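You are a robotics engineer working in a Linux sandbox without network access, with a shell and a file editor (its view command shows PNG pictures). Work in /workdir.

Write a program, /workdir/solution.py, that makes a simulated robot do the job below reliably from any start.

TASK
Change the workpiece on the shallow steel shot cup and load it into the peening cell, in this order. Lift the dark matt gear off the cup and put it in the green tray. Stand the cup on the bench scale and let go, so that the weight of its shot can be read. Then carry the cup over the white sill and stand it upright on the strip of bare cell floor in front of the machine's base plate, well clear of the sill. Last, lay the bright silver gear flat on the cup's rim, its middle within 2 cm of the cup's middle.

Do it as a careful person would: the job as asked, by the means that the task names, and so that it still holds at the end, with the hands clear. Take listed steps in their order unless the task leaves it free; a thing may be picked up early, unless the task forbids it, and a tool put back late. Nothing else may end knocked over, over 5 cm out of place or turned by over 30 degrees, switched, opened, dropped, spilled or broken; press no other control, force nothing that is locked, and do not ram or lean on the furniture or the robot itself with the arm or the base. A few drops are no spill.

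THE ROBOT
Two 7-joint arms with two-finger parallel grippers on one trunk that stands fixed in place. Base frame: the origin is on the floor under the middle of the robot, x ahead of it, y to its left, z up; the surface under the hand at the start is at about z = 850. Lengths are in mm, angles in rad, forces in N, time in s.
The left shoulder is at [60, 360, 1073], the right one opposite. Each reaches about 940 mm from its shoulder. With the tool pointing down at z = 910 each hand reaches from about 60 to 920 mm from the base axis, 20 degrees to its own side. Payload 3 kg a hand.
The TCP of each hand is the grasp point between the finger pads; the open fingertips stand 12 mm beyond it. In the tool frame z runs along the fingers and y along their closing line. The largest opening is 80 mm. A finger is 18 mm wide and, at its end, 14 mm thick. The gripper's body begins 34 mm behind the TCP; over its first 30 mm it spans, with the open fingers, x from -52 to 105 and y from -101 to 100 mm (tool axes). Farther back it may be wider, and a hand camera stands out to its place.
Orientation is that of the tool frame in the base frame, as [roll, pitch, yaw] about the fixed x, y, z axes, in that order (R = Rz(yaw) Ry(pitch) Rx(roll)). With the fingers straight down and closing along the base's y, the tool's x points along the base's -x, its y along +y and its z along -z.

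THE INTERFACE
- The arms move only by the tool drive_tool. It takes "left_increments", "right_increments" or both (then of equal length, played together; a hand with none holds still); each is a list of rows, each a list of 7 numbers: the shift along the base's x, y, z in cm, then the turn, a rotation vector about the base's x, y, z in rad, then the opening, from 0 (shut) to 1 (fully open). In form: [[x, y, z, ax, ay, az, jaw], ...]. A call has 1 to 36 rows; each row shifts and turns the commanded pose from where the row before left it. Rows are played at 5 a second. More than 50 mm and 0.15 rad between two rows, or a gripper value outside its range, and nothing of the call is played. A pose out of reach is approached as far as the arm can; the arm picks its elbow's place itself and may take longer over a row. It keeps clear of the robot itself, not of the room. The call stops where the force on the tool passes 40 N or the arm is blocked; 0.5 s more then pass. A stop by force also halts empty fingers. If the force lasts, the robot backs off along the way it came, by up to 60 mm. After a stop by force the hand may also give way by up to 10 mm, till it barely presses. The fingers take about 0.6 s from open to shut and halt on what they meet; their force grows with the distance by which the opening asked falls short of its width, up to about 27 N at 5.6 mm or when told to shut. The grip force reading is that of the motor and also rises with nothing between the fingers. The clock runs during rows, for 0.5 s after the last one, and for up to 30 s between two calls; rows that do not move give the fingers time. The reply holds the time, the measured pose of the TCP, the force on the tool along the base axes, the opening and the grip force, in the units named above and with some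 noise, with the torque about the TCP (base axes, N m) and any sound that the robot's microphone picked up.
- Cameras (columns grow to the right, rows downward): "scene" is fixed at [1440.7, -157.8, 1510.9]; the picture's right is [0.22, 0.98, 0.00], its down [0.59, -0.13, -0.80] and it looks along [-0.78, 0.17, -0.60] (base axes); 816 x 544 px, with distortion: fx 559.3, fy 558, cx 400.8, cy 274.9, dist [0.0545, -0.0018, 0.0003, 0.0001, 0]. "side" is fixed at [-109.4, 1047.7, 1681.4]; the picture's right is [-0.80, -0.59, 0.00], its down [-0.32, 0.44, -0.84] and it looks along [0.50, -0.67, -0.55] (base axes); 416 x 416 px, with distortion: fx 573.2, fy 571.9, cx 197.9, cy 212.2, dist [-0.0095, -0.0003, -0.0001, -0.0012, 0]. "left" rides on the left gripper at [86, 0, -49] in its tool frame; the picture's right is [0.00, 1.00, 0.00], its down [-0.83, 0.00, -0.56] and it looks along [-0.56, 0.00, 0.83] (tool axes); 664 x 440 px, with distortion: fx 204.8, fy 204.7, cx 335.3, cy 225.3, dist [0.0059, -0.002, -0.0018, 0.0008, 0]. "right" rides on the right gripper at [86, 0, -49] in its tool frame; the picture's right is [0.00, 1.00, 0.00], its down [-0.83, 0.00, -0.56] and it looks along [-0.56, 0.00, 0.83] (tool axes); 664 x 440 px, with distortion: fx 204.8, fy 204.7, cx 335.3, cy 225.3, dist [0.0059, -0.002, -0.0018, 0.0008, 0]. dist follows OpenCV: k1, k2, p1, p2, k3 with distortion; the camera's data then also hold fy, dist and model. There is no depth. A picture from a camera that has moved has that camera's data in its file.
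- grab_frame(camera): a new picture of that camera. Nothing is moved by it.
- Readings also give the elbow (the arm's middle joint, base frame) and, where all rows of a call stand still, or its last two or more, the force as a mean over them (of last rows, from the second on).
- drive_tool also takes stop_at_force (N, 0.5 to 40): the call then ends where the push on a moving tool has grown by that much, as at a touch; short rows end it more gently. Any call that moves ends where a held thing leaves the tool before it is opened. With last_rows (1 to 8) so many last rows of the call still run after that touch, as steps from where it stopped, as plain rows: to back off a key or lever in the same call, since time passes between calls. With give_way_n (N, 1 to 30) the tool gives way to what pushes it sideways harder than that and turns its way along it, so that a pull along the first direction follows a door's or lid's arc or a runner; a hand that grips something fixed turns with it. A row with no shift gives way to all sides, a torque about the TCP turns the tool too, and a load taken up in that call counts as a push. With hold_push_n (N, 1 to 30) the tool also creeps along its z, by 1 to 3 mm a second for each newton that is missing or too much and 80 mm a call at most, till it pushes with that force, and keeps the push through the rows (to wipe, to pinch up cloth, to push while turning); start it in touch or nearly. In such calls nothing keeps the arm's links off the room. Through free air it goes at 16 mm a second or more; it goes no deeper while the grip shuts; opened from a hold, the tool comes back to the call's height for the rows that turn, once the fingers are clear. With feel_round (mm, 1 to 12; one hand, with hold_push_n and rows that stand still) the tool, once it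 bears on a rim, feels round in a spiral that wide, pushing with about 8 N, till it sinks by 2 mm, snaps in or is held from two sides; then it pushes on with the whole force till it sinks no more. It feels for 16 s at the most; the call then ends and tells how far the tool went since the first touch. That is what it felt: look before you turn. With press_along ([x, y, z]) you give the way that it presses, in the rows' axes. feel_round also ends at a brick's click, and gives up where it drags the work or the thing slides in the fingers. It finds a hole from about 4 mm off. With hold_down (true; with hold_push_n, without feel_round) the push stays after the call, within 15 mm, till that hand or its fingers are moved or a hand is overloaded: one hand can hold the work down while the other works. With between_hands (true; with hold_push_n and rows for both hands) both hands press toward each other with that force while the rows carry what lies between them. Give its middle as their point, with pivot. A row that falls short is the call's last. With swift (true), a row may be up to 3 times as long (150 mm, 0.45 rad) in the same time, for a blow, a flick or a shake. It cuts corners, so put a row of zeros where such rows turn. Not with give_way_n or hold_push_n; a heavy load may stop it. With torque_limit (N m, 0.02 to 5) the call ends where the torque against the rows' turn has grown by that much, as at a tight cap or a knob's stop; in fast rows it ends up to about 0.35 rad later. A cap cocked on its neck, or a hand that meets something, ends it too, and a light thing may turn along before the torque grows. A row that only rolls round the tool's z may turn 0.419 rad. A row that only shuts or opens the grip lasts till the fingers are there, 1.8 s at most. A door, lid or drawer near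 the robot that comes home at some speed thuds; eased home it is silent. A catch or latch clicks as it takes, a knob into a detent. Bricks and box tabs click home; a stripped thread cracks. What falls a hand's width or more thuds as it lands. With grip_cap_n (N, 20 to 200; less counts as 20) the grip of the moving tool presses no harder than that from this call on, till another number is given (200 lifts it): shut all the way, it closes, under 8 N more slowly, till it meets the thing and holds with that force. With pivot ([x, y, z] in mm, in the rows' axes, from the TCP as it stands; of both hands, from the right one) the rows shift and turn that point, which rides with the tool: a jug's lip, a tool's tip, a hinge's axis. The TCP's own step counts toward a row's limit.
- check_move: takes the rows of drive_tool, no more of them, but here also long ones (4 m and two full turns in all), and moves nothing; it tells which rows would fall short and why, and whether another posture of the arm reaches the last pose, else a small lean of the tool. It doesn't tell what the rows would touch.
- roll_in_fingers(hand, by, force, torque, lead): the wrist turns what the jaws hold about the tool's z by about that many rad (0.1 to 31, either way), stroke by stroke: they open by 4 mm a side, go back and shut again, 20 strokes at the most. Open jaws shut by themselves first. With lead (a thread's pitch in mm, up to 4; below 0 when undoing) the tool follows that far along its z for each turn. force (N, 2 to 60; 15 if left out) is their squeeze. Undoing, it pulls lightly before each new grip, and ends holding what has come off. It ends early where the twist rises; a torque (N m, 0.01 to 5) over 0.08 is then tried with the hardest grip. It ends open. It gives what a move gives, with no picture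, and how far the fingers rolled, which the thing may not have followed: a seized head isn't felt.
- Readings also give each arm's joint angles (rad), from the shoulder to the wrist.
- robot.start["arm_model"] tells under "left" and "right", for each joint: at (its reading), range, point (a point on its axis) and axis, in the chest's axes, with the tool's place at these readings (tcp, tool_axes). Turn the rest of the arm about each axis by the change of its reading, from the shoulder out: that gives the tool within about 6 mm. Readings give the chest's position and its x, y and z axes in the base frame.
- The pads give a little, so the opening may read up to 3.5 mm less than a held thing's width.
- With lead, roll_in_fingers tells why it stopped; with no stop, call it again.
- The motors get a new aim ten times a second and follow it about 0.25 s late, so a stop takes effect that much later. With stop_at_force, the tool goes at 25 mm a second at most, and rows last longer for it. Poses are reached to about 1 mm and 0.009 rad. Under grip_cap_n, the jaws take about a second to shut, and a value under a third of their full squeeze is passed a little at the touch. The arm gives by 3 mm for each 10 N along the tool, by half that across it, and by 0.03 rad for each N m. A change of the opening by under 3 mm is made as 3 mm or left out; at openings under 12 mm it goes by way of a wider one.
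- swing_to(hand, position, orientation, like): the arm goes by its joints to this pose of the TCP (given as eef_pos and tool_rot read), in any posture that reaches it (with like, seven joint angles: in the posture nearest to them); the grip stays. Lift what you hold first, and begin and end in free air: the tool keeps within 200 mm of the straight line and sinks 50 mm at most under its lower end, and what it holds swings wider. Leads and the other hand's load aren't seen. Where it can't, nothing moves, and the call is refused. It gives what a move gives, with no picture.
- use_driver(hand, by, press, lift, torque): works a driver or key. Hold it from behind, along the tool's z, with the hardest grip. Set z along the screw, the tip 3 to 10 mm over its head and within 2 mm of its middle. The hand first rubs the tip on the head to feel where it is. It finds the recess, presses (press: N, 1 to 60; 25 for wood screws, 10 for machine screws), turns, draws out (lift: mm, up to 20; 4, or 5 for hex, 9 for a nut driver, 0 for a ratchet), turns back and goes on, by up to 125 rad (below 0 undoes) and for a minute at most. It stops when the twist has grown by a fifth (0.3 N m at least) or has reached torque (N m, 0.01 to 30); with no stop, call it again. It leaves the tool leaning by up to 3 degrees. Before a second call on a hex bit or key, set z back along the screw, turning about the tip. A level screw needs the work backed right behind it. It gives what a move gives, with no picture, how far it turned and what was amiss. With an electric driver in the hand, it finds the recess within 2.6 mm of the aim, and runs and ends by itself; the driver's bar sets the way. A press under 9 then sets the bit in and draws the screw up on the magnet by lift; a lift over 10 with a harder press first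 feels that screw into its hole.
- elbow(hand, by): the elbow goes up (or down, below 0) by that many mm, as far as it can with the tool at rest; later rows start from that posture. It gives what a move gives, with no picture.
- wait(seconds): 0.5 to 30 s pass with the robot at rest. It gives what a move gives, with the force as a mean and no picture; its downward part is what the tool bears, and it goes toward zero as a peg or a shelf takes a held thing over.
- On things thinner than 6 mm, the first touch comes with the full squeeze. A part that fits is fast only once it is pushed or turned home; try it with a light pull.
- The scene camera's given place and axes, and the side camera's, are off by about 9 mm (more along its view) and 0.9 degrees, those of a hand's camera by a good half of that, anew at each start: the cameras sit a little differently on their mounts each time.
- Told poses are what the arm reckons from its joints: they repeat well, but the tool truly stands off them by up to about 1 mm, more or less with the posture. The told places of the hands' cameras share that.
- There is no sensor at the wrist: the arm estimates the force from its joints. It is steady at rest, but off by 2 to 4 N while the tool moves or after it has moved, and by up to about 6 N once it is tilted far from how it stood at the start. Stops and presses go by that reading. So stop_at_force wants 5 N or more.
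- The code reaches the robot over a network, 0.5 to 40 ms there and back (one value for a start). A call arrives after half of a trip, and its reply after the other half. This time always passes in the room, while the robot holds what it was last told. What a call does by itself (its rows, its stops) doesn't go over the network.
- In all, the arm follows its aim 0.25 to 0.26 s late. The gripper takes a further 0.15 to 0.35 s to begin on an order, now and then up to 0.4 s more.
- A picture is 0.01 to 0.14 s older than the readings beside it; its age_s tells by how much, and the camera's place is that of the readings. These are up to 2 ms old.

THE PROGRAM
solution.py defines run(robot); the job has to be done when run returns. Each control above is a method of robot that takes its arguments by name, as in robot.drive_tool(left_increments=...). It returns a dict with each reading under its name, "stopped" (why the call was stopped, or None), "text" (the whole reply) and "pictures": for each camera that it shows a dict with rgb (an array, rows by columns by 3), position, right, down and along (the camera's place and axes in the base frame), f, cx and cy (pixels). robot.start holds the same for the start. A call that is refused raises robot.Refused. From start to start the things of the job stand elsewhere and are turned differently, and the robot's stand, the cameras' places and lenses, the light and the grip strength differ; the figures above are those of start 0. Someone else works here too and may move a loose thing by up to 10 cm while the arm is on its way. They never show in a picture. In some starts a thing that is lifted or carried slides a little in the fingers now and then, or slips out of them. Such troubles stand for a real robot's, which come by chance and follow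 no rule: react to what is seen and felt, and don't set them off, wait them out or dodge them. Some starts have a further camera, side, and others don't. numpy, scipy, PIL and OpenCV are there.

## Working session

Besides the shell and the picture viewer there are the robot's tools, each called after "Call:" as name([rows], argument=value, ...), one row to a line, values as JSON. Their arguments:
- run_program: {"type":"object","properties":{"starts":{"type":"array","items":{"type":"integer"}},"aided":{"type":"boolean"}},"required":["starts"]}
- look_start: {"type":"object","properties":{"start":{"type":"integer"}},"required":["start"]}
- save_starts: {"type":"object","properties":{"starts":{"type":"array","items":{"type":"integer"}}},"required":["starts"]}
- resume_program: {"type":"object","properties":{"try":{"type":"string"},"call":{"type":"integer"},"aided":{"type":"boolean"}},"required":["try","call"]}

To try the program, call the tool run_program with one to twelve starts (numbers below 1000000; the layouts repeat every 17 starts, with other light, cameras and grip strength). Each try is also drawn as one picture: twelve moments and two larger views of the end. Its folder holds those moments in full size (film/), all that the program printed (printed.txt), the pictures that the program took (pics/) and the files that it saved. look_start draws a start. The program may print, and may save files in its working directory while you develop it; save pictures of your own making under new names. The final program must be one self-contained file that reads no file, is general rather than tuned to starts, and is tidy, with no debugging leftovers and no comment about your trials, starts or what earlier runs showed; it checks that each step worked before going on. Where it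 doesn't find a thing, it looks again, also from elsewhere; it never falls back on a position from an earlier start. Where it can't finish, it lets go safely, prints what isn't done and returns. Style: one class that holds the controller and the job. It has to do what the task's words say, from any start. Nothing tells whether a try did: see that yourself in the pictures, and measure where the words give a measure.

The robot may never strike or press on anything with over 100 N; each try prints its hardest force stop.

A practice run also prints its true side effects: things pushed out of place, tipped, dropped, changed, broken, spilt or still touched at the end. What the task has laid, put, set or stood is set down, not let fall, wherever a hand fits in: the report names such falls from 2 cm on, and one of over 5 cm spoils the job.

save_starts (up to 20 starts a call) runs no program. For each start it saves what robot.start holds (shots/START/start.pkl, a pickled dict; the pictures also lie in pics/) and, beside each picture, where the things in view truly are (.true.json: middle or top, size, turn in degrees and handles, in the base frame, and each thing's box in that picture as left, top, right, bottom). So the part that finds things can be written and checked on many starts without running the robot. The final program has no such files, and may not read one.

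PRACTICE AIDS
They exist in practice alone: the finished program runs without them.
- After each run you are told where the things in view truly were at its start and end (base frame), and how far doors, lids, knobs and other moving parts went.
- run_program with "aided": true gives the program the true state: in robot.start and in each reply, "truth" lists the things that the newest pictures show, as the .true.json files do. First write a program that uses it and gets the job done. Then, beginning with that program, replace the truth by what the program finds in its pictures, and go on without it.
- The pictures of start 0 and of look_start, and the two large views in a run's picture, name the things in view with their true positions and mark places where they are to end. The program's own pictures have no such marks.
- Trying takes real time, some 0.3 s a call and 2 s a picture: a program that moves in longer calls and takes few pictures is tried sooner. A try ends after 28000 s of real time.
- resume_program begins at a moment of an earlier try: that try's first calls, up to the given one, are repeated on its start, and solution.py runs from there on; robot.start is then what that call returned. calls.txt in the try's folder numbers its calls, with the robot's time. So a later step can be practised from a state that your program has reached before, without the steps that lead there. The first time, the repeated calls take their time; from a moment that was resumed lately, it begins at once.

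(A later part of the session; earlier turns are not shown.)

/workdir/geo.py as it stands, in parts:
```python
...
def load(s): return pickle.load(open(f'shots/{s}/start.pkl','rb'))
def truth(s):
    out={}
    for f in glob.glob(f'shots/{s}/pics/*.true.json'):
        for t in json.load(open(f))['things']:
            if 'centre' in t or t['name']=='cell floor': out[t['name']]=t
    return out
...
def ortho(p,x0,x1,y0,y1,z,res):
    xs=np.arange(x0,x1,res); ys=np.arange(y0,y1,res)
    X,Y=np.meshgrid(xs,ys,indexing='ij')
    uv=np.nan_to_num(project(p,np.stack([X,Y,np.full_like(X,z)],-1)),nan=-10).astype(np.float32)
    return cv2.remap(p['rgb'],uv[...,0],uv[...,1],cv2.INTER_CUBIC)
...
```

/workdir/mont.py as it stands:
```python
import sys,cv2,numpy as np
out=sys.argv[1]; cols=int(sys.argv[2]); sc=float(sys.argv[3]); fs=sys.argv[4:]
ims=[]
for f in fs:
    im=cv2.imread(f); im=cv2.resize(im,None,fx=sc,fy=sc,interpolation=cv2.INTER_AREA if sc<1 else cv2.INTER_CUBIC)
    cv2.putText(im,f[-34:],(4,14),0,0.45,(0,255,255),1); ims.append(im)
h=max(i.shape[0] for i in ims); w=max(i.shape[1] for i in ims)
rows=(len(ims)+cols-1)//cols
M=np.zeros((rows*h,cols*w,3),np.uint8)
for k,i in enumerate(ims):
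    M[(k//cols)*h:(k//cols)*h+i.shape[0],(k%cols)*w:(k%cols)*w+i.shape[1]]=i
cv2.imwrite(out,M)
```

```bash
cd /workdir; ls runs/002_start0 runs/002_start0/pics | head -80 | tr '\n' ' '; grep -v -E "^(left_|chest|right_(elbow|joint|moment|tool_rot))" runs/002_start0/printed.txt | cut -c1-260 | head -120
```

```text
runs/002_start0: calls.txt film film.png pics printed.txt solution.py  runs/002_start0/pics: 000_left.json 000_left.png 000_right.json 000_right.png 000_scene.json 000_scene.png 000_side.json 000_side.png 004_right.json 004_right.png 006_right.json 006_right.png 008_right.json 008_right.png 011_right.json 011_right.png 013_right.json 013_right.png 016_right.json 016_right.png 026_right.json 026_right.png 028_right.json 028_right.png 031_right.json 031_right.png 033_right.json 033_right.png 038_right.json 038_right.png 040_right.json 040_right.png 043_right.json 043_right.png 045_right.json 045_right.png 047_right.json 047_right.png 049_right.json 049_right.png 052_right.json 052_right.png 057_right.json 057_right.png 059_right.json 059_right.png 061_right.json 061_right.png 064_right.json 064_right.png 067_right.json 067_right.png 070_right.json 070_right.png 071_scene.json 071_scene.png 072_side.json 072_side.png [{'name': 'matt gear', 'centre': [500.0, 39.0, 869.0], 'size': [41.0, 41.0, 10.0], 'yaw': -90.0, 'tilt': 0, 'foot_top_z': [864.0, 874.0]}, {'name': 'finished parts tray', 'top': [625.0, -164.0, 853.0], 'size': [234.0, 99.0], 'yaw': -84.0}]
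left [ 450  420 1150] -> [ 449.5  419.5 1149.9] rot err [-0.002 -0.     0.001] F [-0.1, 0.2, -2.2] w 80.0 0.0 None 2.2 [] 2.18
clock: 2.2
right_eef_pos: [463.5, -220.6, 1070.6]
right_ft_force: [0.4, 0.2, -0.3]
right_grip_width: 80.0
right_finger_force: 0.0
left joints allow a turn about the tool's z of: [4.538, -3.316]
['stopped', 'text', 'clock', 'left_eef_pos', 'left_tool_rot', 'left_ft_force', 'left_moment', 'left_grip_width', 'left_finger_force', 'left_joint angles', 'left_elbow', 'right_eef_pos', 'right_tool_rot', 'right_ft_force', 'right_moment', 'right_grip_width', 'r
right [ 500.   39. 1050.] -> [ 500.4   38.5 1049.8] rot err [-0.001 -0.     0.002] F [-0.6, -1.2, 0.3] w 80.0 0.1 None 5.3 [] 3.06
  look [ 86.5   0.  -49.4] [-0.562   0.0018  0.8271] [ 0.0013  1.     -0.0013] 0.024 2.18
taken ['stopped', 'text', 'taken', 'truth', 'pictures']
right [500.  39. 960.] -> [500.3  39.4 960.7] rot err [-0.001 -0.     0.002] F [-0.9, 0.0, -0.3] w 80.0 0.0 None 7.2 [] 2.43
  look [ 86.3  -0.1 -49.3] [-0.562   0.0017  0.8272] [ 0.0011  1.     -0.0013] 0.042 1.42
right [500.  39. 920.] -> [499.   38.9 919.4] rot err [-0.001 -0.     0.002] F [-2.1, -1.4, 0.4] w 80.0 0.0 None 8.2 [] 1.42
  look [ 86.1   0.  -49.5] [-0.5621  0.0018  0.8271] [ 0.001   1.     -0.0014] 0.028 1.32
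right [500.  39. 920.] -> [500.1  39.  920.7] rot err [-0.001 -0.003 -0.001] F [-0.9, -2.1, 0.1] w 80.0 0.2 None 10.6 [] 3.54
  look [ 85.8   0.2 -49.4] [-0.5627  0.0013  0.8267] [-5.000e-04  9.999e-01 -1.800e-03] 0.04 2.07
right [500.  39. 920.] -> [500.6  39.  921.2] rot err [ 0.002 -0.001 -0.003] F [-1.3, -0.5, 1.5] w 80.0 0.0 None 14.8 [] 6.25
  look [ 86.1  -0.3 -49.1] [-5.625e-01  8.000e-04  8.268e-01] [ 9.e-04  1.e+00 -3.e-04] 0.045 1.28
right [500.  39. 920.] -> [500.4  38.8 919.3] rot err [0.004 0.    0.007] F [-1.5, -0.4, 0.2] w 0.0 20.9 None 17.2 [] 2.86
  look [ 86.7   0.1 -49.3] [-0.562  -0.0009  0.8271] [0.    1.    0.001] 0.035 1.86
{'stopped': None, 'text': 'right hand would fall short: row 1 (row 1: the arm is stretched; short by 189.0 mm and 0.0 rad; no clear posture reaches the last pose from here)', 'right hand would fall short': 'row 1 (row 1: the arm is stretched; short by 189.0 mm
right [430.   9. 920.] -> [429.1   9.1 919.9] rot err [-0.002 -0.005 -0.006] F [-1.0, 0.1, 0.2] w 0.0 20.8 None 18.4 [] 1.44
right [430.   9. 872.] -> [430.1   9.4 872.3] rot err [0.002 0.    0.004] F [-2.5, -1.1, 1.7] w 0.0 21.6 None 19.5 [] 1.53
right [430.   9. 850.] -> [430.    9.4 862.4] rot err [-0.001 -0.     0.002] F [-1.6, -0.8, 2.2] w 0.0 21.4 stopped in row 8 (right hand): the force on the tool changed by as much as was asked; the commanded pose now lies on the row's line, as far along as the
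clock: 21.6
right_eef_pos: [430.0, 9.4, 862.4]
right_ft_force: [-1.6, -0.8, 2.2]
right_grip_width: 0.0
right_finger_force: 21.4
right joints allow a turn about the tool's z of: [1.222, -5.061]
stopped in row 8 (right hand): the force on the tool changed by as much as was asked; the commanded pose now lies on the row's line, as far along as the tool got
clock: 23.2
right_eef_pos: [430.1, 9.4, 862.4]
right_ft_force: [-1.6, -1.0, 2.2]
right_mean force: [-1.7, -0.93, 2.27]
right_grip_width: 0.0
right_finger_force: 21.1
right [430.   9. 920.] -> [430.1   8.6 919.8] rot err [-0.001 -0.     0.002] F [-0.8, -0.3, 0.2] w 0.0 21.6 None 24.1 [] 2.18
right [500.  39. 920.] -> [499.6  39.4 919.7] rot err [-0.006  0.007 -0.006] F [-2.3, -1.7, 1.1] w 80.0 0.1 None 25.3 [] 1.86
right [500.  39. 878.] -> [500.2  38.9 878.8] rot err [ 0.002 -0.005  0.004] F [-1.7, -0.4, 2.3] w 80.0 0.0 None 26.8 [] 2.28
  look [ 86.2   0.3 -49.3] [-5.624e-01  4.000e-04  8.269e-01] [-5.e-04  1.e+00 -8.e-04] 0.026 1.07
right [500.  39. 878.] -> [500.2  39.1 878.1] rot err [ 0.004 -0.    -0.004] F [-1.2, -0.2, 2.3] w 40.0 27.7 None 28.1 [] 2.16
clock: 28.1
right_eef_pos: [500.2, 39.1, 878.1]
right_ft_force: [-1.2, -0.2, 2.3]
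right_grip_width: 40.0
right_finger_force: 27.7
right joints allow a turn about the tool's z of: [1.92, -5.061]
  look [ 86.4   0.1 -49.4] [-5.620e-01  4.000e-04  8.271e-01] [ 4.e-04  1.e+00 -2.e-04] 0.054 1.17
right [500.  39. 920.] -> [499.8  39.  919.9] rot err [ 0.004 -0.    -0.004] F [-0.9, -0.4, -0.9] w 40.0 26.5 None 29.7 [] 2.76
  look [ 86.5  -0.1 -49.3] [-5.617e-01  1.000e-04  8.273e-01] [-2.e-04  1.e+00 -3.e-04] 0.037 1.82
right [ 625. -164.  920.] -> [ 624.5 -164.3  919.8] rot err [-0.005  0.002  0.002] F [-1.5, -0.4, -1.1] w 40.0 26.7 None 31.9 [] 4.78
  look [ 86.5   0.3 -49.8] [-0.5629 -0.0016  0.8265] [-5.0e-04  1.0e+00  1.5e-03] 0.027 1.3
right [ 625. -164.  860.] -> [ 624.9 -164.3  868.2] rot err [-0.005  0.    -0.001] F [-1.5, -1.0, 1.0] w 40.0 27.5 stopped in row 19 (right hand): the force on the tool changed by as much as was asked; the commanded pose now lies on the row's line, as far alon
clock: 36.3
right_eef_pos: [624.9, -164.3, 868.2]
right_ft_force: [-1.5, -1.0, 1.0]
right_grip_width: 40.0
right_finger_force: 27.5
right joints allow a turn about the tool's z of: [2.269, -4.538]
stopped in row 19 (right hand): the force on the tool changed by as much as was asked; the commanded pose now lies on the row's line, as far along as the tool got
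right [ 624.9 -164.3  868.2] -> [ 624.9 -164.4  868.3] rot err [ 0.004 -0.001 -0.001] F [-0.8, -1.1, 1.4] w 64.1 0.1 None 37.6 [] 2.99
right [ 625. -164.  940.] -> [ 624.8 -164.4  940.2] rot err [ 0.004 -0.001 -0.001] F [-1.9, -1.2, -0.3] w 64.1 0.1 None 38.7 [] 1.52
  look [ 86.7   0.1 -49.4] [-5.628e-01  3.000e-04  8.267e-01] [8.e-04 1.e+00 2.e-04] 0.031 1.19
right [500.  39. 940.] -> [500.   38.5 940. ] rot err [-0.011 -0.002  0.004] F [-2.2, -1.2, 0.1] w 80.0 0.1 None 40.9 [] 2.73
  look [ 86.3   0.2 -49.5] [-5.606e-01  6.000e-04  8.281e-01] [ 2.e-04  1.e+00 -6.e-04] 0.045 1.24
right [500.  39. 900.] -> [500.2  39.5 900.2] rot err [ 0.007 -0.003  0.006] F [-1.4, -0.2, 1.1] w 80.0 0.1 None 41.9 [] 1.34
  look [ 86.4   0.  -49.3] [-5.617e-01  8.000e-04  8.273e-01] [ 2.e-04  1.e+00 -9.e-04] 0.03 1.8
right [500.  39. 864.] -> [500.4  39.8 871.3] rot err [-0.018 -0.008 -0.007] F [-2.2, -2.7, 16.4] w 80.0 0.1 None 43.3 [] 1.99
  look [ 86.2   0.1 -49.4] [-0.5617 -0.0009  0.8274] [5.0e-04 1.0e+00 1.5e-03] 0.024 1.44
right [500.  39. 864.] -> [503.3  37.7 871.6] rot err [-0.011 -0.005 -0.002] F [-3.4, -8.2, 31.9] w 39.1 27.0 None 44.6 [] 3.03
  look [ 86.4   0.  -49.6] [-5.620e-01  6.000e-04  8.272e-01] [ 3.0000e-04  1.0001e+00 -6.0000e-04] 0.052 1.41
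right [500.  39. 910.] -> [496.3  39.4 894.3] rot err [0.023 0.016 0.005] F [-2.0, -0.2, -1.1] w 38.9 26.7 None 46.0 [] 2.8
  look [ 86.4   0.1 -49.3] [-5.622e-01  1.000e-04  8.270e-01] [-2.e-04  1.e+00 -2.e-04] 0.036 1.39
right [384. 222. 910.] -> [384.4 221.8 909.6] rot err [0.006 0.    0.002] F [-1.7, -0.2, -0.1] w 38.9 26.1 None 48.8 [] 5.36
  look [ 86.3  -0.1 -49.2] [-5.612e-01 -3.000e-04  8.277e-01] [-1.e-04  1.e+00  3.e-04] 0.047 1.97
right [384. 222. 875.] -> [384.6 221.7 890. ] rot err [0.006 0.    0.002] F [-1.7, -0.8, 1.9] w 38.9 25.9 stopped in row 12 (right hand): the force on the tool changed by as much as was asked; the commanded pose now lies on the row's line, as far along as the 
clock: 51.8
right_eef_pos: [384.6, 221.7, 890.0]
right_ft_force: [-1.7, -0.8, 1.9]
right_grip_width: 38.9
right_finger_force: 25.9
right joints allow a turn about the tool's z of: [1.396, -5.236]
stopped in row 12 (right hand): the force on the tool changed by as much as was asked; the commanded pose now lies on the row's line, as far along as the tool got
right [384.6 221.7 890. ] -> [383.4 221.6 890. ] rot err [ 0.001  0.002 -0.005] F [-1.7, -0.9, 1.4] w 80.0 0.0 None 53.1 [] 3.07
right [384. 222. 930.] -> [385.2 222.9 929.2] rot err [-0.007  0.002 -0.004] F [-0.8, -0.4, -1.1] w 80.0 0.1 None 54.1 [] 1.28
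  look [ 86.3   0.1 -49.3] [-5.618e-01 -4.000e-04  8.273e-01] [-1.e-04  1.e+00  5.e-04] 0.034 1.83
right [ 384.  222. 1020.] -> [ 383.4  221.8 1021.1] rot err [ 0.001 -0.004  0.002] F [-2.6, -0.2, 0.0] w 80.0 0.1 None 55.5 [] 1.8
  look [ 86.3  -0.1 -49.2] [-5.608e-01  2.000e-04  8.280e-01] [7.e-04 1.e+00 3.e-04] 0.051 1.27
right [ 512.  -30. 1020.] -> [ 512.8  -30.4 1020.2] rot err [ 0.002 -0.004  0.004] F [-2.1, 0.5, -0.1] w 80.0 0.0 None 58.0 [] 4.18
  look [ 86.5  -0.1 -49.5] [-5.608e-01 -1.000e-04  8.279e-01] [2.e-04 1.e+00 3.e-04] 0.03 1.38
right [512. -30. 910.] -> [511.8 -29.6 909.6] rot err [0.004 0.004 0.004] F [-1.9, -1.7, 1.5] w 80.0 0.0 None 59.5 [] 1.79
  look [ 86.3   0.3 -49.6] [-5.615e-01 -8.000e-04  8.275e-01] [-1.e-04  1.e+00  8.e-04] 0.047 1.67
right [ 512.  -30. 1020.] -> [ 511.8  -30.9 1019.1] rot err [-0.005  0.002 -0.006] F [-1.4, -0.9, 0.6] w 80.0 0.0 None 60.8 [] 1.94
right [ 750 -150 1020] -> [ 749.8 -148.8 1021.1] rot err [ 0.004 -0.    -0.002] F [-2.7, -0.2, -0.1] w 80.0 0.0 None 63.2 [] 3.67
  look [ 86.2   0.1 -49.5] [-5.611e-01 -6.000e-04  8.278e-01] [5.e-04 1.e+00 1.e-03] 0.037 1.29
right [ 820 -150  950] -> [ 820.3 -150.5  948.8] rot err [ 0.002 -0.    -0.002] F [-2.0, -1.0, 0.8] w 80.0 0.1 None 64.7 [] 2.46
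  look [ 86.1  -0.1 -49.3] [-5.612e-01 -3.000e-04  8.278e-01] [-3.e-04  1.e+00  3.e-04] 0.037 2.13
```

View /workdir/runs/002_start0/film.png

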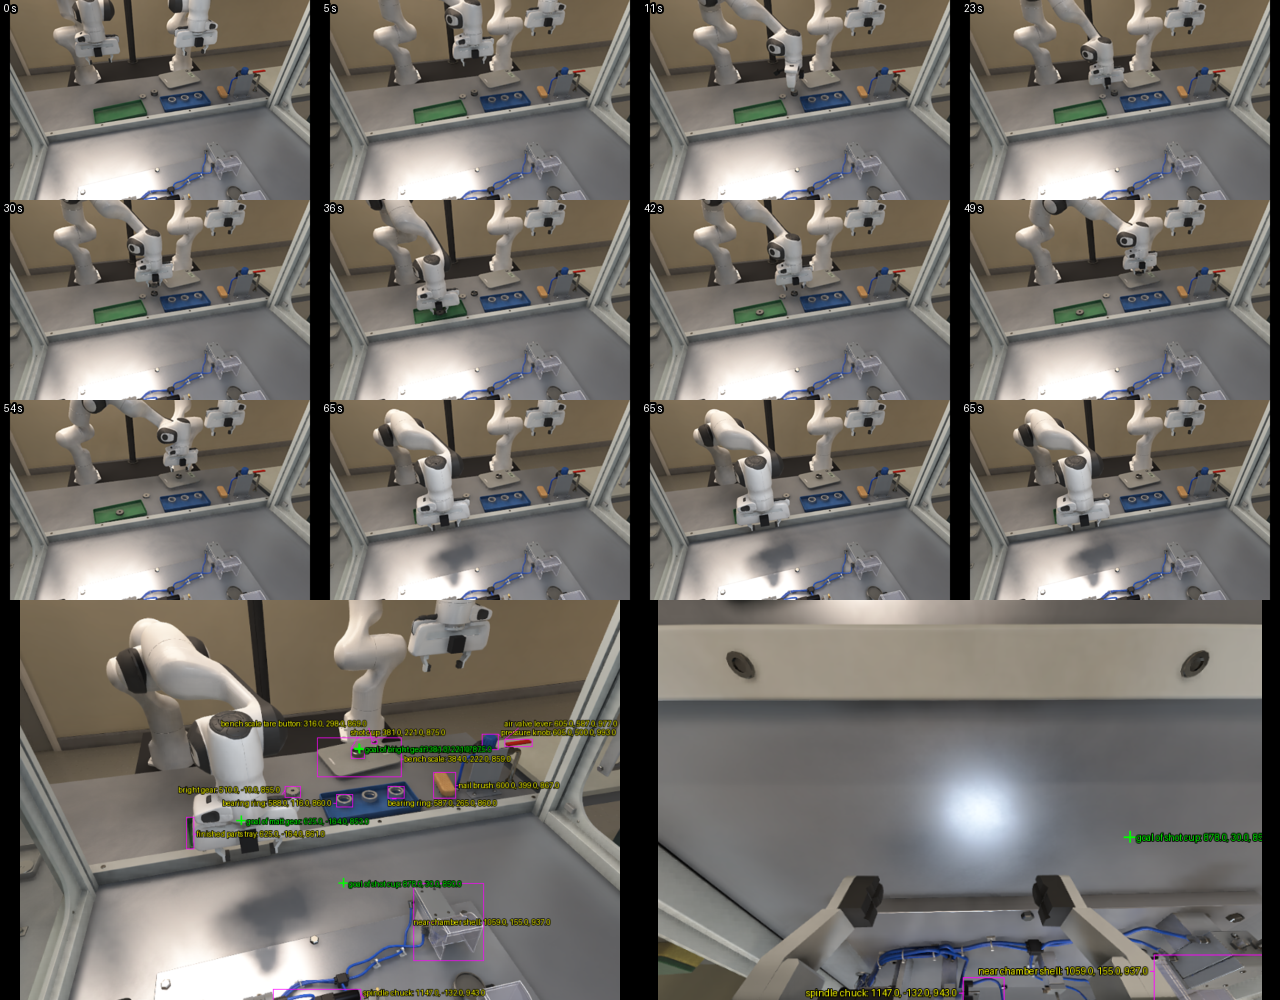

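```bash
cd /workdir; P=runs/002_start0/pics; python3 mont.py v/a.png 3 0.95 $P/{004,006,008,016,028,031,043,045,052,057,059,064}_right.png; cat $P/004_right.json; head -20 runs/002_start0/calls.txt | cut -c1-200
```

```text
{"position": [413.9, 38.4, 1099.2], "right": [-0.0029, 1.0, 0.0007], "down": [0.8271, 0.0019, 0.562], "along": [0.562, 0.0022, -0.8271], "f": 204.8, "cx": 335.3, "cy": 225.3, "fy": 204.7, "dist": [0.0059, -0.002, -0.0018, 0.0008, 0], "model": "radial", "age_s": 0.024}1 2.2 s drive_tool
2 5.3 s drive_tool
3 5.3 s grab_frame
4 7.2 s drive_tool
5 7.3 s grab_frame
6 8.2 s drive_tool
7 8.3 s grab_frame
8 10.6 s drive_tool
9 10.7 s grab_frame
10 14.8 s drive_tool
11 14.8 s grab_frame
12 17.2 s drive_tool
13 17.2 s grab_frame
14 17.3 s check_move
15 18.4 s drive_tool
16 19.5 s drive_tool
17 21.6 s drive_tool
18 23.2 s wait
19 24.1 s drive_tool
20 25.3 s drive_tool
```

View /workdir/v/a.png

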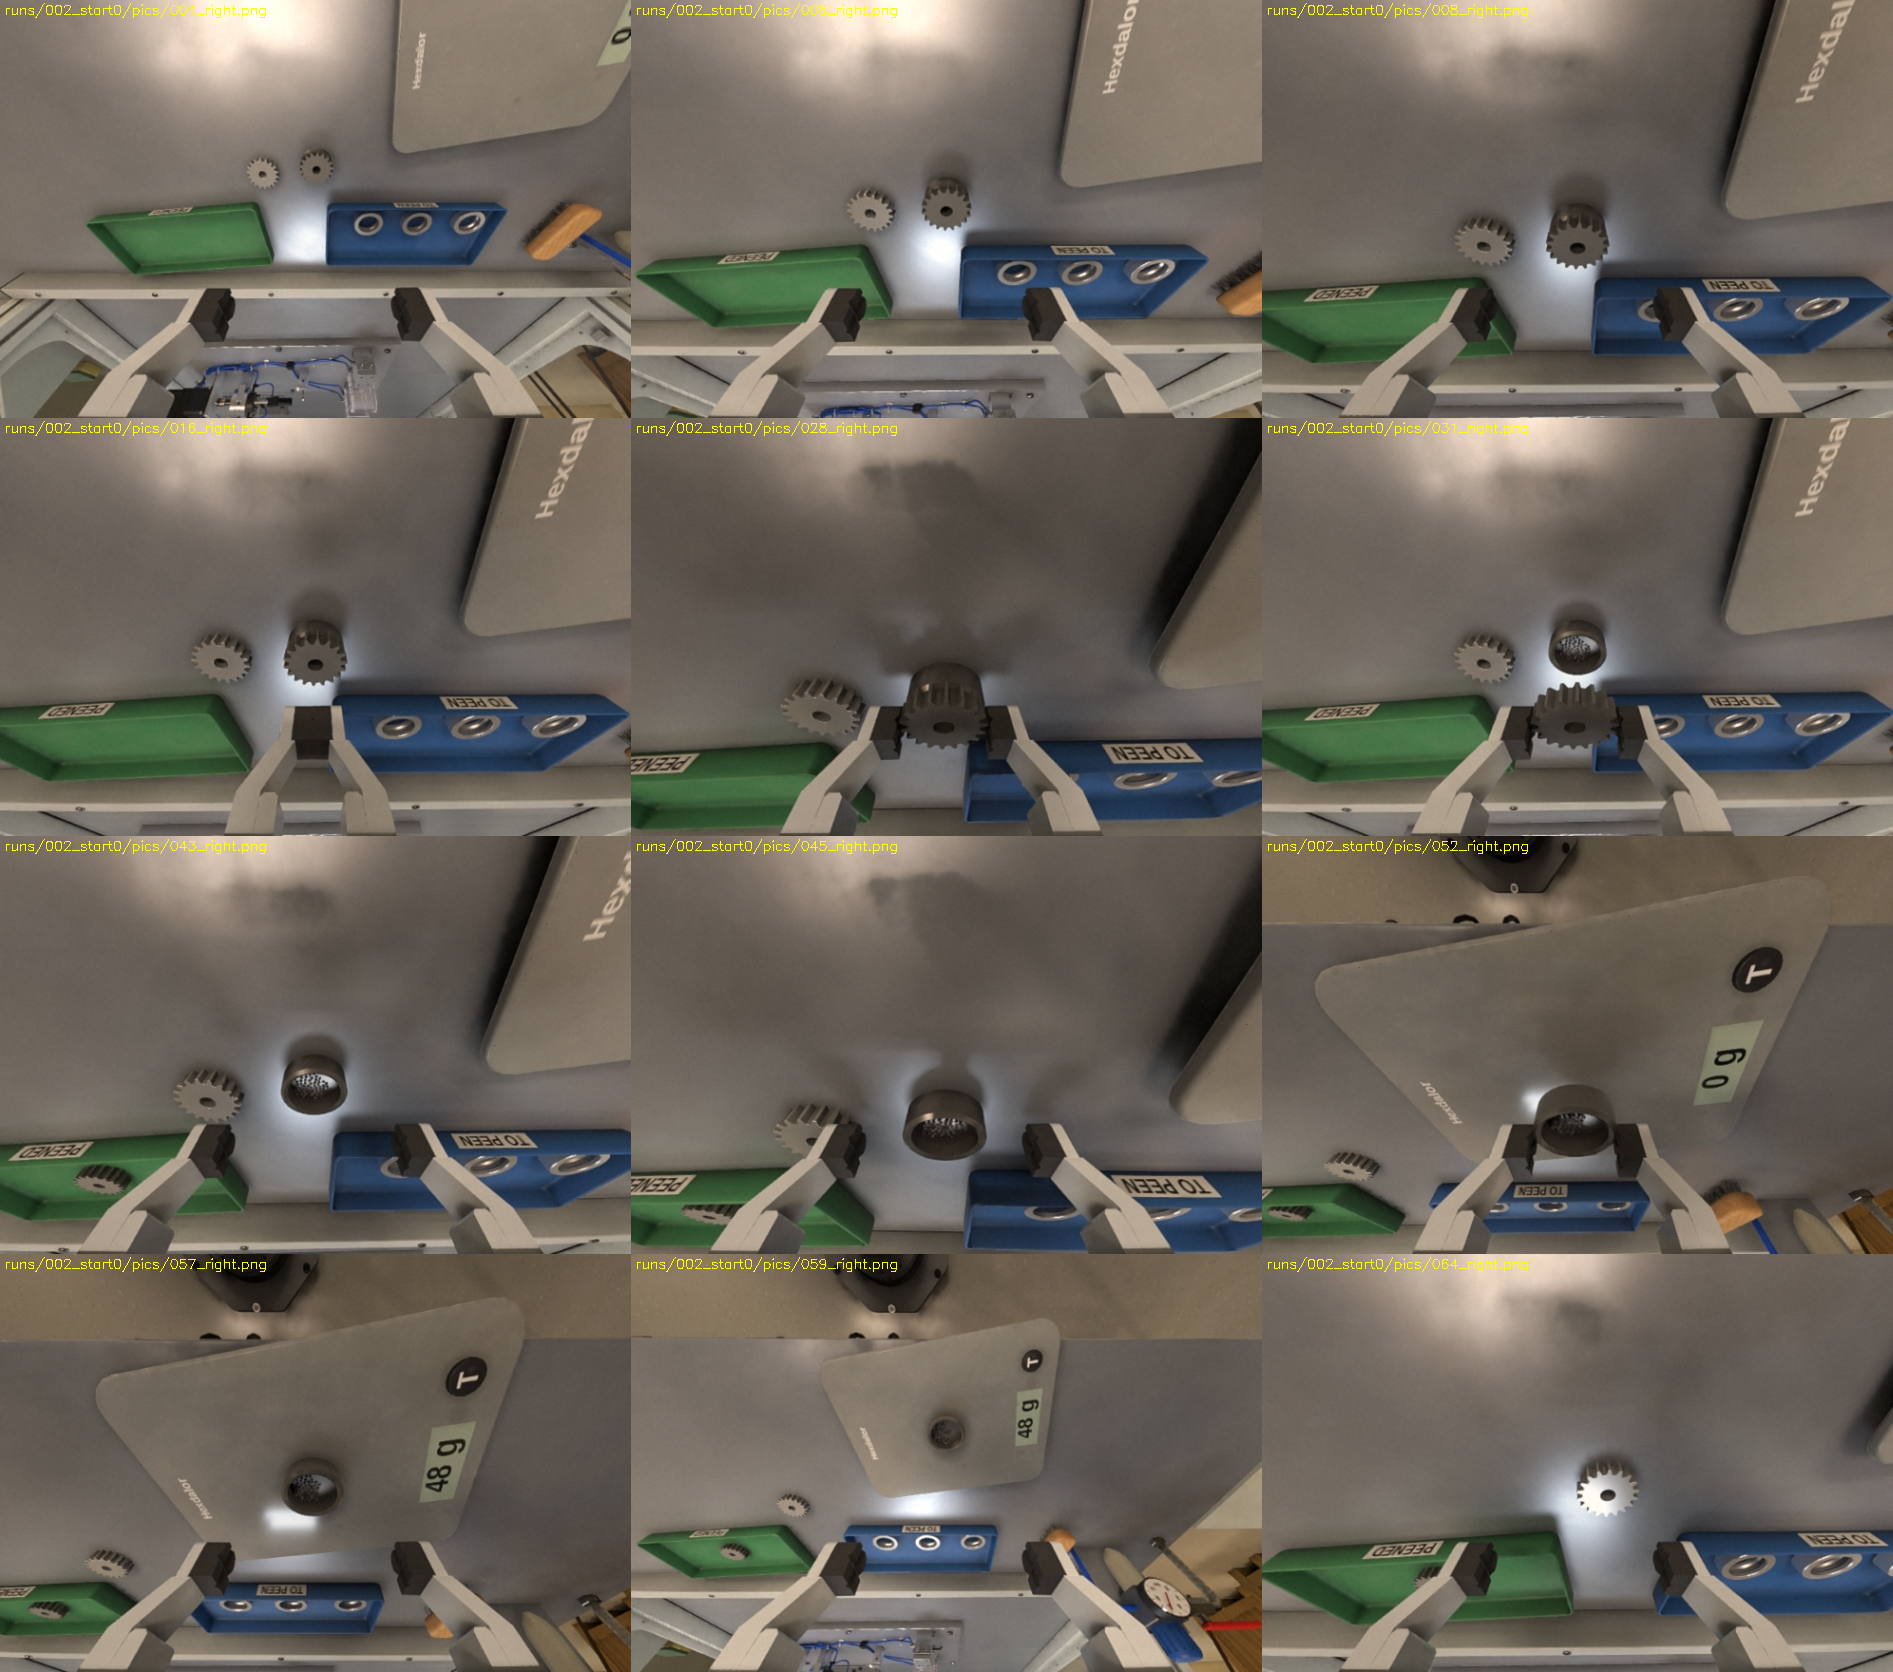

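```bash
cd /workdir; cat >> geo.py <<'E'
def pic(path):
    p=json.load(open(path+'.json'))
    for k in ('position','right','down','along','dist'): p[k]=np.array(p[k],float)
    p['rgb']=cv2.imread(path+'.png')[...,::-1].copy()
    return p
def tile(ims,cols):
    h=max(i.shape[0] for i in ims); w=max(i.shape[1] for i in ims)
    rows=(len(ims)+cols-1)//cols
    M=np.zeros((rows*h,cols*w,3),np.uint8)
    for k,i in enumerate(ims):
        if i.ndim==2: i=np.dstack([i]*3)
        M[(k//cols)*h:(k//cols)*h+i.shape[0],(k%cols)*w:(k%cols)*w+i.shape[1]]=i
    return M
def save(f,im): cv2.imwrite(f,np.ascontiguousarray(im[...,::-1]))
E
python3 - <<'E'
from geo import *
P='runs/002_start0/pics/'
ims=[]
for n,c,z in (('004',(500,39),874),('008',(500,39),874),('011',(500,39),874),('064',(510,-10),860),('043',(500,39),864),('045',(500,39),864),('057',(381,221),882),('059',(381,221),882)):
    p=pic(P+n+'_right')
    im=ortho(p,c[0]-35,c[0]+35,c[1]-35,c[1]+35,float(z),0.2)
    im=np.clip(im*1.6,0,255).astype(np.uint8)
    cv2.circle(im,(175,175),int(20.5/0.2),(255,0,0),1); cv2.drawMarker(im,(175,175),(255,0,0))
    ims.append(im)
for n,box in (('028',(230,270,440,380)),('045',(170,280,290,380)),('052',(230,240,440,380)),('016',(270,280,400,380))):
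    p=pic(P+n+'_right'); im=p['rgb'][box[1]:box[3],box[0]:box[2]]
    s=350/max(im.shape[:2]); ims.append(np.clip(cv2.resize(im,None,fx=s,fy=s,interpolation=cv2.INTER_CUBIC)*2.0,0,255).astype(np.uint8))
save('v/a.png',tile(ims,4))
E
```

```text
(no output)
```

View /workdir/v/a.png

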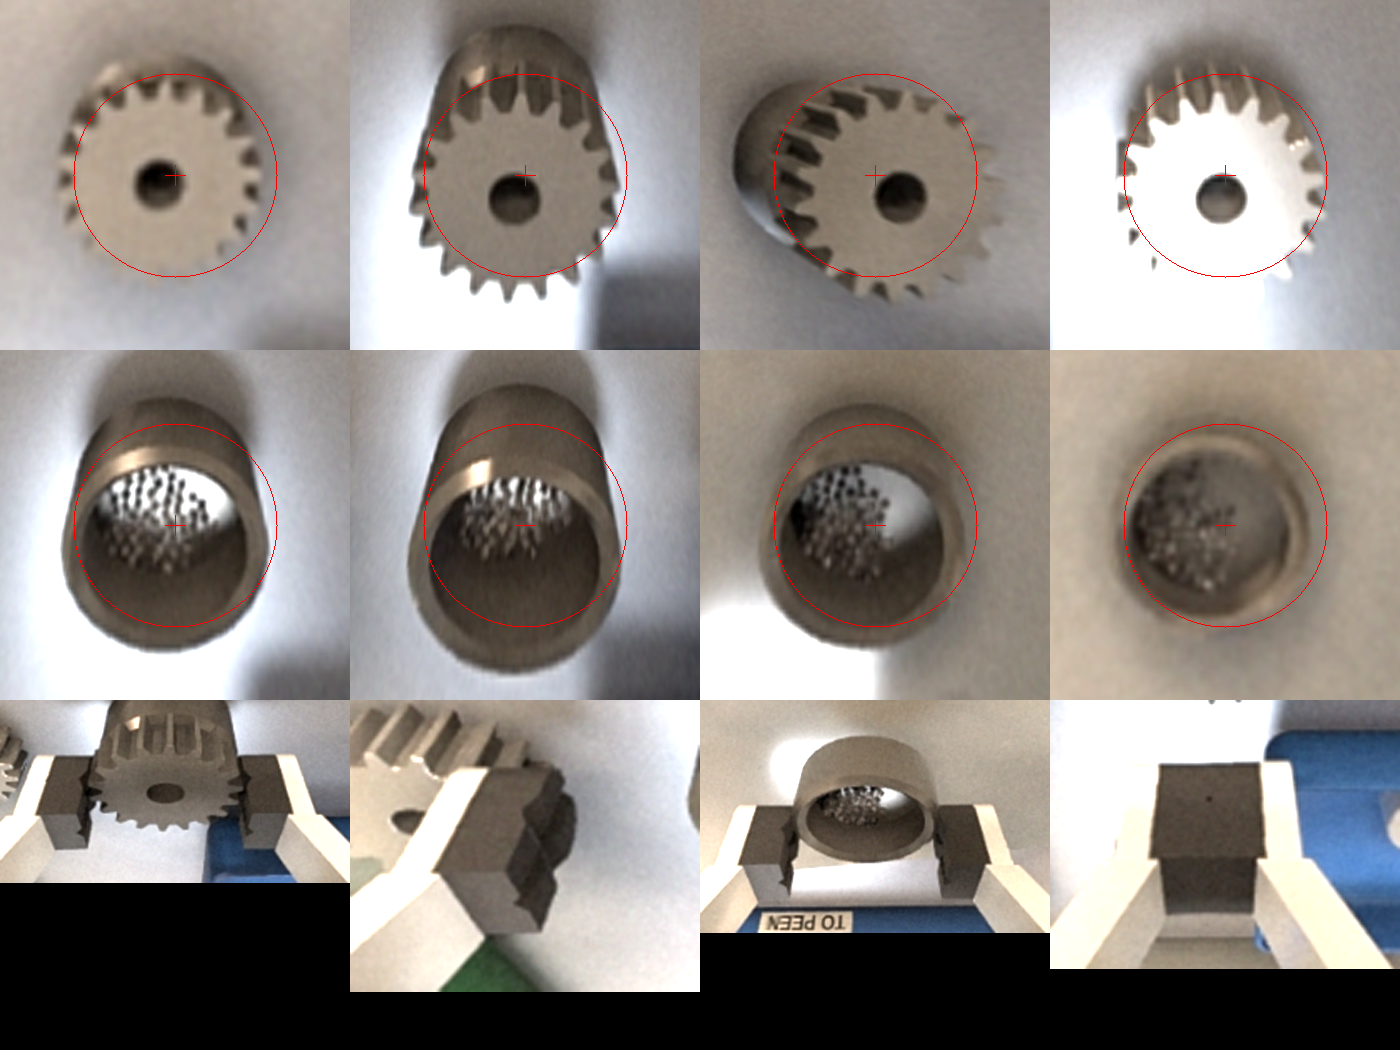

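```bash
cd /workdir; cat > solution.py <<'E'
import numpy as np, pickle, cv2
from scipy.spatial.transform import Rotation as Rot
DOWN=np.diag([-1.,1,-1])
SIDE={'left':-1,'right':1}
def ori(yaw,tilt): return Rot.from_euler('ZY',[yaw,tilt]).as_matrix()@DOWN
def fwd(yaw): return np.array([np.cos(yaw),np.sin(yaw)])
class C:
    def __init__(s,robot):
        s.r=robot; s.st=robot.start; s.jaw={'left':80.,'right':80.}
        s.truth={}; s.note(robot.start); s.log=[]
        s.aim={h:np.array([*s.st[h+'_eef_pos'],0,0]) for h in SIDE}
        s.sh={'left':np.array([60,360,1073.]),'right':np.array([60,-360,1073.])}
        s.B=850.
    def note(s,r):
        for t in r.get('truth',[]):
            if 'centre' in t or t['name']=='cell floor': s.truth[t['name']]=t
    def T(s,n): t=s.truth[n]; return np.array(t.get('centre',t.get('top')))
    def pose(s,h): return np.array(s.st[h+'_eef_pos']),Rot.from_euler('xyz',s.st[h+'_tool_rot']).as_matrix()
    def az(s,h,p): d=np.array(p[:2])-s.sh[h][:2]; return np.arctan2(d[1],d[0])
    def stretch(s,h,q):
        z=ori(q[3],q[4])[:,2]; d=np.array(q[:3])-207*z-s.sh[h]; a=d@z
        return np.hypot(a,np.linalg.norm(d-a*z)-88)
    def go(s,goals,speed=200,ease=True,**k):
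        n=1
        for h,q in goals.items():
            d=np.array(q)-s.aim[h]
            n=max(n,np.linalg.norm(d[:3])/(speed/5),np.linalg.norm(d[3:])/0.14)
        n=int(np.ceil(n*(1.3 if ease else 1)))+(1 if ease else 0)
        w=np.minimum(np.minimum(np.arange(n)+1,np.arange(n)[::-1]+1),max(1,min(4,n//5+1))) if ease else np.ones(n)
        t=np.r_[0,np.cumsum(w)]/w.sum()
        rows={}
        for h,q in goals.items():
            P=s.aim[h]+t[:,None]*(np.array(q)-s.aim[h])
            rows[h]=[[*map(float,(b[:3]-a[:3])/10),*map(float,Rot.from_matrix(ori(*b[3:])@ori(*a[3:]).T).as_rotvec()),s.jaw[h]/80] for a,b in zip(P,P[1:])]
        for i in range(0,n,36):
            r=s.r.drive_tool(**{h+'_increments':v[i:i+36] for h,v in rows.items()},**k); s.st=r
            if r['stopped']: break
        for h,q in goals.items():
            p,R=s.pose(h)
            s.aim[h]=np.array(q,float)
            e=Rot.from_matrix(R@ori(*q[3:]).T).as_rotvec()
            print(r['clock'],h,np.round(q,2),'err',np.round(p-q[:3],1),np.round(e,3),'F',r[h+'_ft_force'],'w',r[h+'_grip_width'],r[h+'_finger_force'],'str',round(s.stretch(h,q)),r[h+'_joint angles'],r['stopped'],[l for l in r['text'].split('\n') if 'sound' in l or 'short' in l or 'heard' in l])
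            if r['stopped']:
                yaw=np.arctan2(-R[0,1],R[1,1]); yaw=q[3]+(yaw-q[3]+np.pi)%(2*np.pi)-np.pi
                s.aim[h]=np.array([*p,yaw if abs(yaw-q[3])>.02 else q[3],q[4]])
        return r['stopped']
    def to(s,h,xy=None,z=None,yaw=None,tilt=None,**k):
        q=s.aim[h].copy()
        if xy is not None: q[:2]=xy[:2]
        for i,v in ((2,z),(3,yaw),(4,tilt)):
            if v is not None: q[i]=v
        return s.go({h:q},**k)
    def grip(s,h,w):
        s.jaw[h]=w; s.st=s.r.drive_tool(**{h+'_increments':[[0,0,0,0,0,0,w/80]]})
        print('  grip',h,w,s.st[h+'_grip_width'],s.st[h+'_finger_force'],s.st[h+'_ft_force'])
        return s.st[h+'_grip_width']
    def look(s,h,tag):
        r=s.r.grab_frame(camera=h); s.note(r); p=dict(r['pictures'][h])
        p['rgb']=cv2.imencode('.png',p['rgb'])[1]
        s.log.append(dict(tag=tag,hand=h,pic=p,pose=s.pose(h),aim=s.aim[h].copy(),truth=r['truth'],width=s.st[h+'_grip_width'],clock=s.st['clock']))
        print('  look',tag,{t['name']:(t['centre'],t['tilt']) for t in r['truth'] if t['name'] in ('matt gear','bright gear','shot cup') })
    def view(s,h,p,top,yaw,tilt,tag,height=125,ahead=45):
        c=ori(yaw,tilt)@[86,0,-49]
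        q=[*(np.array(p[:2])-ahead*fwd(yaw)-c[:2]),top+height-c[2],yaw,tilt]
        if s.aim[h][2]<q[2]-5: s.to(h,z=q[2])
        s.go({h:q}); s.look(h,tag)
    def tips(s,tilt): return 12*np.cos(tilt)+9*np.sin(tilt)
    def choose_yaw(s,h,name,tilt,prefer=0):
        p=s.T(name)[:2]; best=None
        for rho in np.arange(-1.4,3.2,0.1):
            yaw=s.az(h,p)+SIDE[h]*rho
            st=s.stretch(h,[*p,900,yaw,tilt])
            if not 250<st<700: continue
            y=fwd(yaw+np.pi/2); pts=np.array([p+a*y+b*fwd(yaw) for a in (-44,-30,30,44) for b in (-9,9)])
            d=25
            for n,t in s.truth.items():
                if 'size' not in t or n=='cell floor' or np.linalg.norm(s.T(n)[:2]-p)<10: continue
                if 'gear' in n or 'cup' in n or 'ring' in n: d=min(d,np.linalg.norm(pts-s.T(n)[:2],axis=1).min()-21); continue
                a=np.radians(t['yaw']); l=np.abs((pts-s.T(n)[:2])@np.array([fwd(a),fwd(a+np.pi/2)]).T)-np.array(t['size'][:2])/2
                d=min(d,l.max(1).min())
            sc=d-4*abs(yaw-prefer)
            if best is None or sc>best[0]: best=(sc,yaw,d)
        print('  yaw',best); return best[1]
    def pick(s,h,name,tilt,up,touch=False):
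        hh=14 if 'cup' in name else 10
        yaw=s.choose_yaw(h,name,tilt); s.jaw[h]=56
        for i in range(3):
            p=s.T(name); s.view(h,p,p[2]+hh/2,yaw,tilt,'pre '+name)
            if np.linalg.norm(s.T(name)-p)<3: break
            print('MOVED',name,p,s.T(name)); yaw=s.choose_yaw(h,name,tilt)
        p=s.T(name); foot=p[2]-hh/2; t=s.tips(tilt)
        s.to(h,p,foot+hh+t+8)
        if touch:
            s.to(h,z=s.B+t+5,stop_at_force=8,speed=25,ease=False); s.to(h,z=s.B+t-6,stop_at_force=7,speed=8,ease=False)
            s.to(h,z=foot+t+up,speed=60)
        else: s.to(h,z=foot+t+up,stop_at_force=8,speed=25,ease=False)
        s.grip(h,0); s.below=t+up
        s.to(h,z=max(s.B+40,foot+20)+s.below,speed=80); s.look(h,'held '+name)
    def place(s,h,p,z,name):
        s.to(h,p,speed=100)
        s.to(h,z=z+s.below+6,stop_at_force=8,speed=25,ease=False); s.to(h,z=z+s.below-6,stop_at_force=7,speed=8,ease=False)
        s.grip(h,54); s.to(h,z=z+s.below+40,speed=100)
        q=s.aim[h]; s.view(h,p,z+(14 if 'cup' in name else 10),q[3],q[4],'put '+name)
    def park(s,h):
        s.to(h,z=max(1060,s.aim[h][2])); s.go({h:[380,-SIDE[h]*520,1120,0,0]},speed=240)
    def job(s):
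        t=np.radians(20)
        s.go({'left':[520,220,1170,0,0],'right':[520,-200,1170,0,0]},speed=240); s.look('left','cell'); s.look('right','cell')
        s.go({'left':[470,120,1060,0,t],'right':[470,-460,1060,0,t]},speed=240); s.look('left','survey'); s.look('right','survey')
        s.go({'left':[440,360,1080,0,t],'right':[470,-170,1060,0,t]},speed=240); s.look('left','survey'); s.look('right','survey')
        s.park('left'); h='right'
        p=s.T('matt gear'); a=s.az(h,p)
        for yaw,tilt,hh in ((a-0.8,0.4,150),(a,0,125),(a+1.2,0.4,150)): s.view(h,s.T('matt gear'),874,yaw,tilt,'calib',hh)
        s.pick(h,'matt gear',0,2,touch=True)
        p=s.T('finished parts tray'); a=np.radians(s.truth['finished parts tray']['yaw'])+np.pi/2; b=s.az(h,p)+.3; a=b+(a-b+np.pi/2)%np.pi-np.pi/2
        s.to(h,p[:2]+40*fwd(a),yaw=a,speed=150); s.look(h,'over tray')
        s.place(h,s.T('finished parts tray'),854,'matt gear')
        cf=s.T('cell floor'); best=None
        for g in SIDE:
            y=np.clip(s.sh[g][1],cf[1]-240,cf[1]+110); x=cf[0]-12
            for tilt in np.radians([10,15,20,25,30]):
                q=[x,y,865,s.az(g,[x,y])+SIDE[g]*np.pi*.95,tilt]
                far=max(s.stretch(g,[*s.T(n)[:2],900,s.az(g,s.T(n))+np.pi,tilt]) for n in ('bench scale','bright gear'))
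                if max(far,s.stretch(g,q))<695:
                    c=tilt*100+far/10
                    if best is None or c<best[0]: best=(c,g,q)
        print('PLAN',best); _,g,q=best
        h=g if max(s.stretch(g,[*s.T(n)[:2],900,0,0]) for n in ('bench scale','shot cup'))<660 else 'left'
        if h!='right': s.park('right'); s.to(h,s.T('shot cup'),1060,speed=240)
        s.pick(h,'shot cup',0,1.5)
        p=s.T('bench scale'); s.to(h,p[:2]+30*fwd(0),yaw=0,speed=120); s.look(h,'over scale')
        s.place(h,s.T('bench scale'),868,'shot cup'); s.st=s.r.wait(seconds=2)
        if h!=g: s.park(h); h=g; s.to(h,s.T('shot cup'),1060,speed=240)
        s.pick(h,'shot cup',q[4],1.2)
        s.to(h,[s.aim[h][0],q[1]],s.B+40+s.below,speed=120)
        s.to(h,[cf[0]-230,q[1]],s.B+49+s.below,yaw=q[3],speed=120); s.look(h,'carry cup')
        s.to(h,q,speed=120); s.look(h,'over floor')
        s.place(h,q,850,'shot cup')
        s.to(h,z=980); s.to(h,[cf[0]-300,q[1]]); 
        s.pick(h,'bright gear',q[4],1.2)
        s.to(h,[max(s.aim[h][0],420),q[1]],speed=150)
        s.to(h,[cf[0]-230,q[1]],s.B+49+s.below,yaw=q[3],speed=150)
        s.view(h,s.T('shot cup'),864,q[3],q[4],'over cup',height=s.aim[h][2]+(ori(q[3],q[4])@[86,0,-49])[2]-864,ahead=10)
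        s.place(h,s.T('shot cup'),864,'bright gear')
        s.to(h,z=1000); s.to(h,[cf[0]-300,q[1]],1060)
def run(robot):
    c=C(robot)
    try: c.job()
    finally: pickle.dump(c.log,open('log.pkl','wb'))
E
```

```text
(no output)
```

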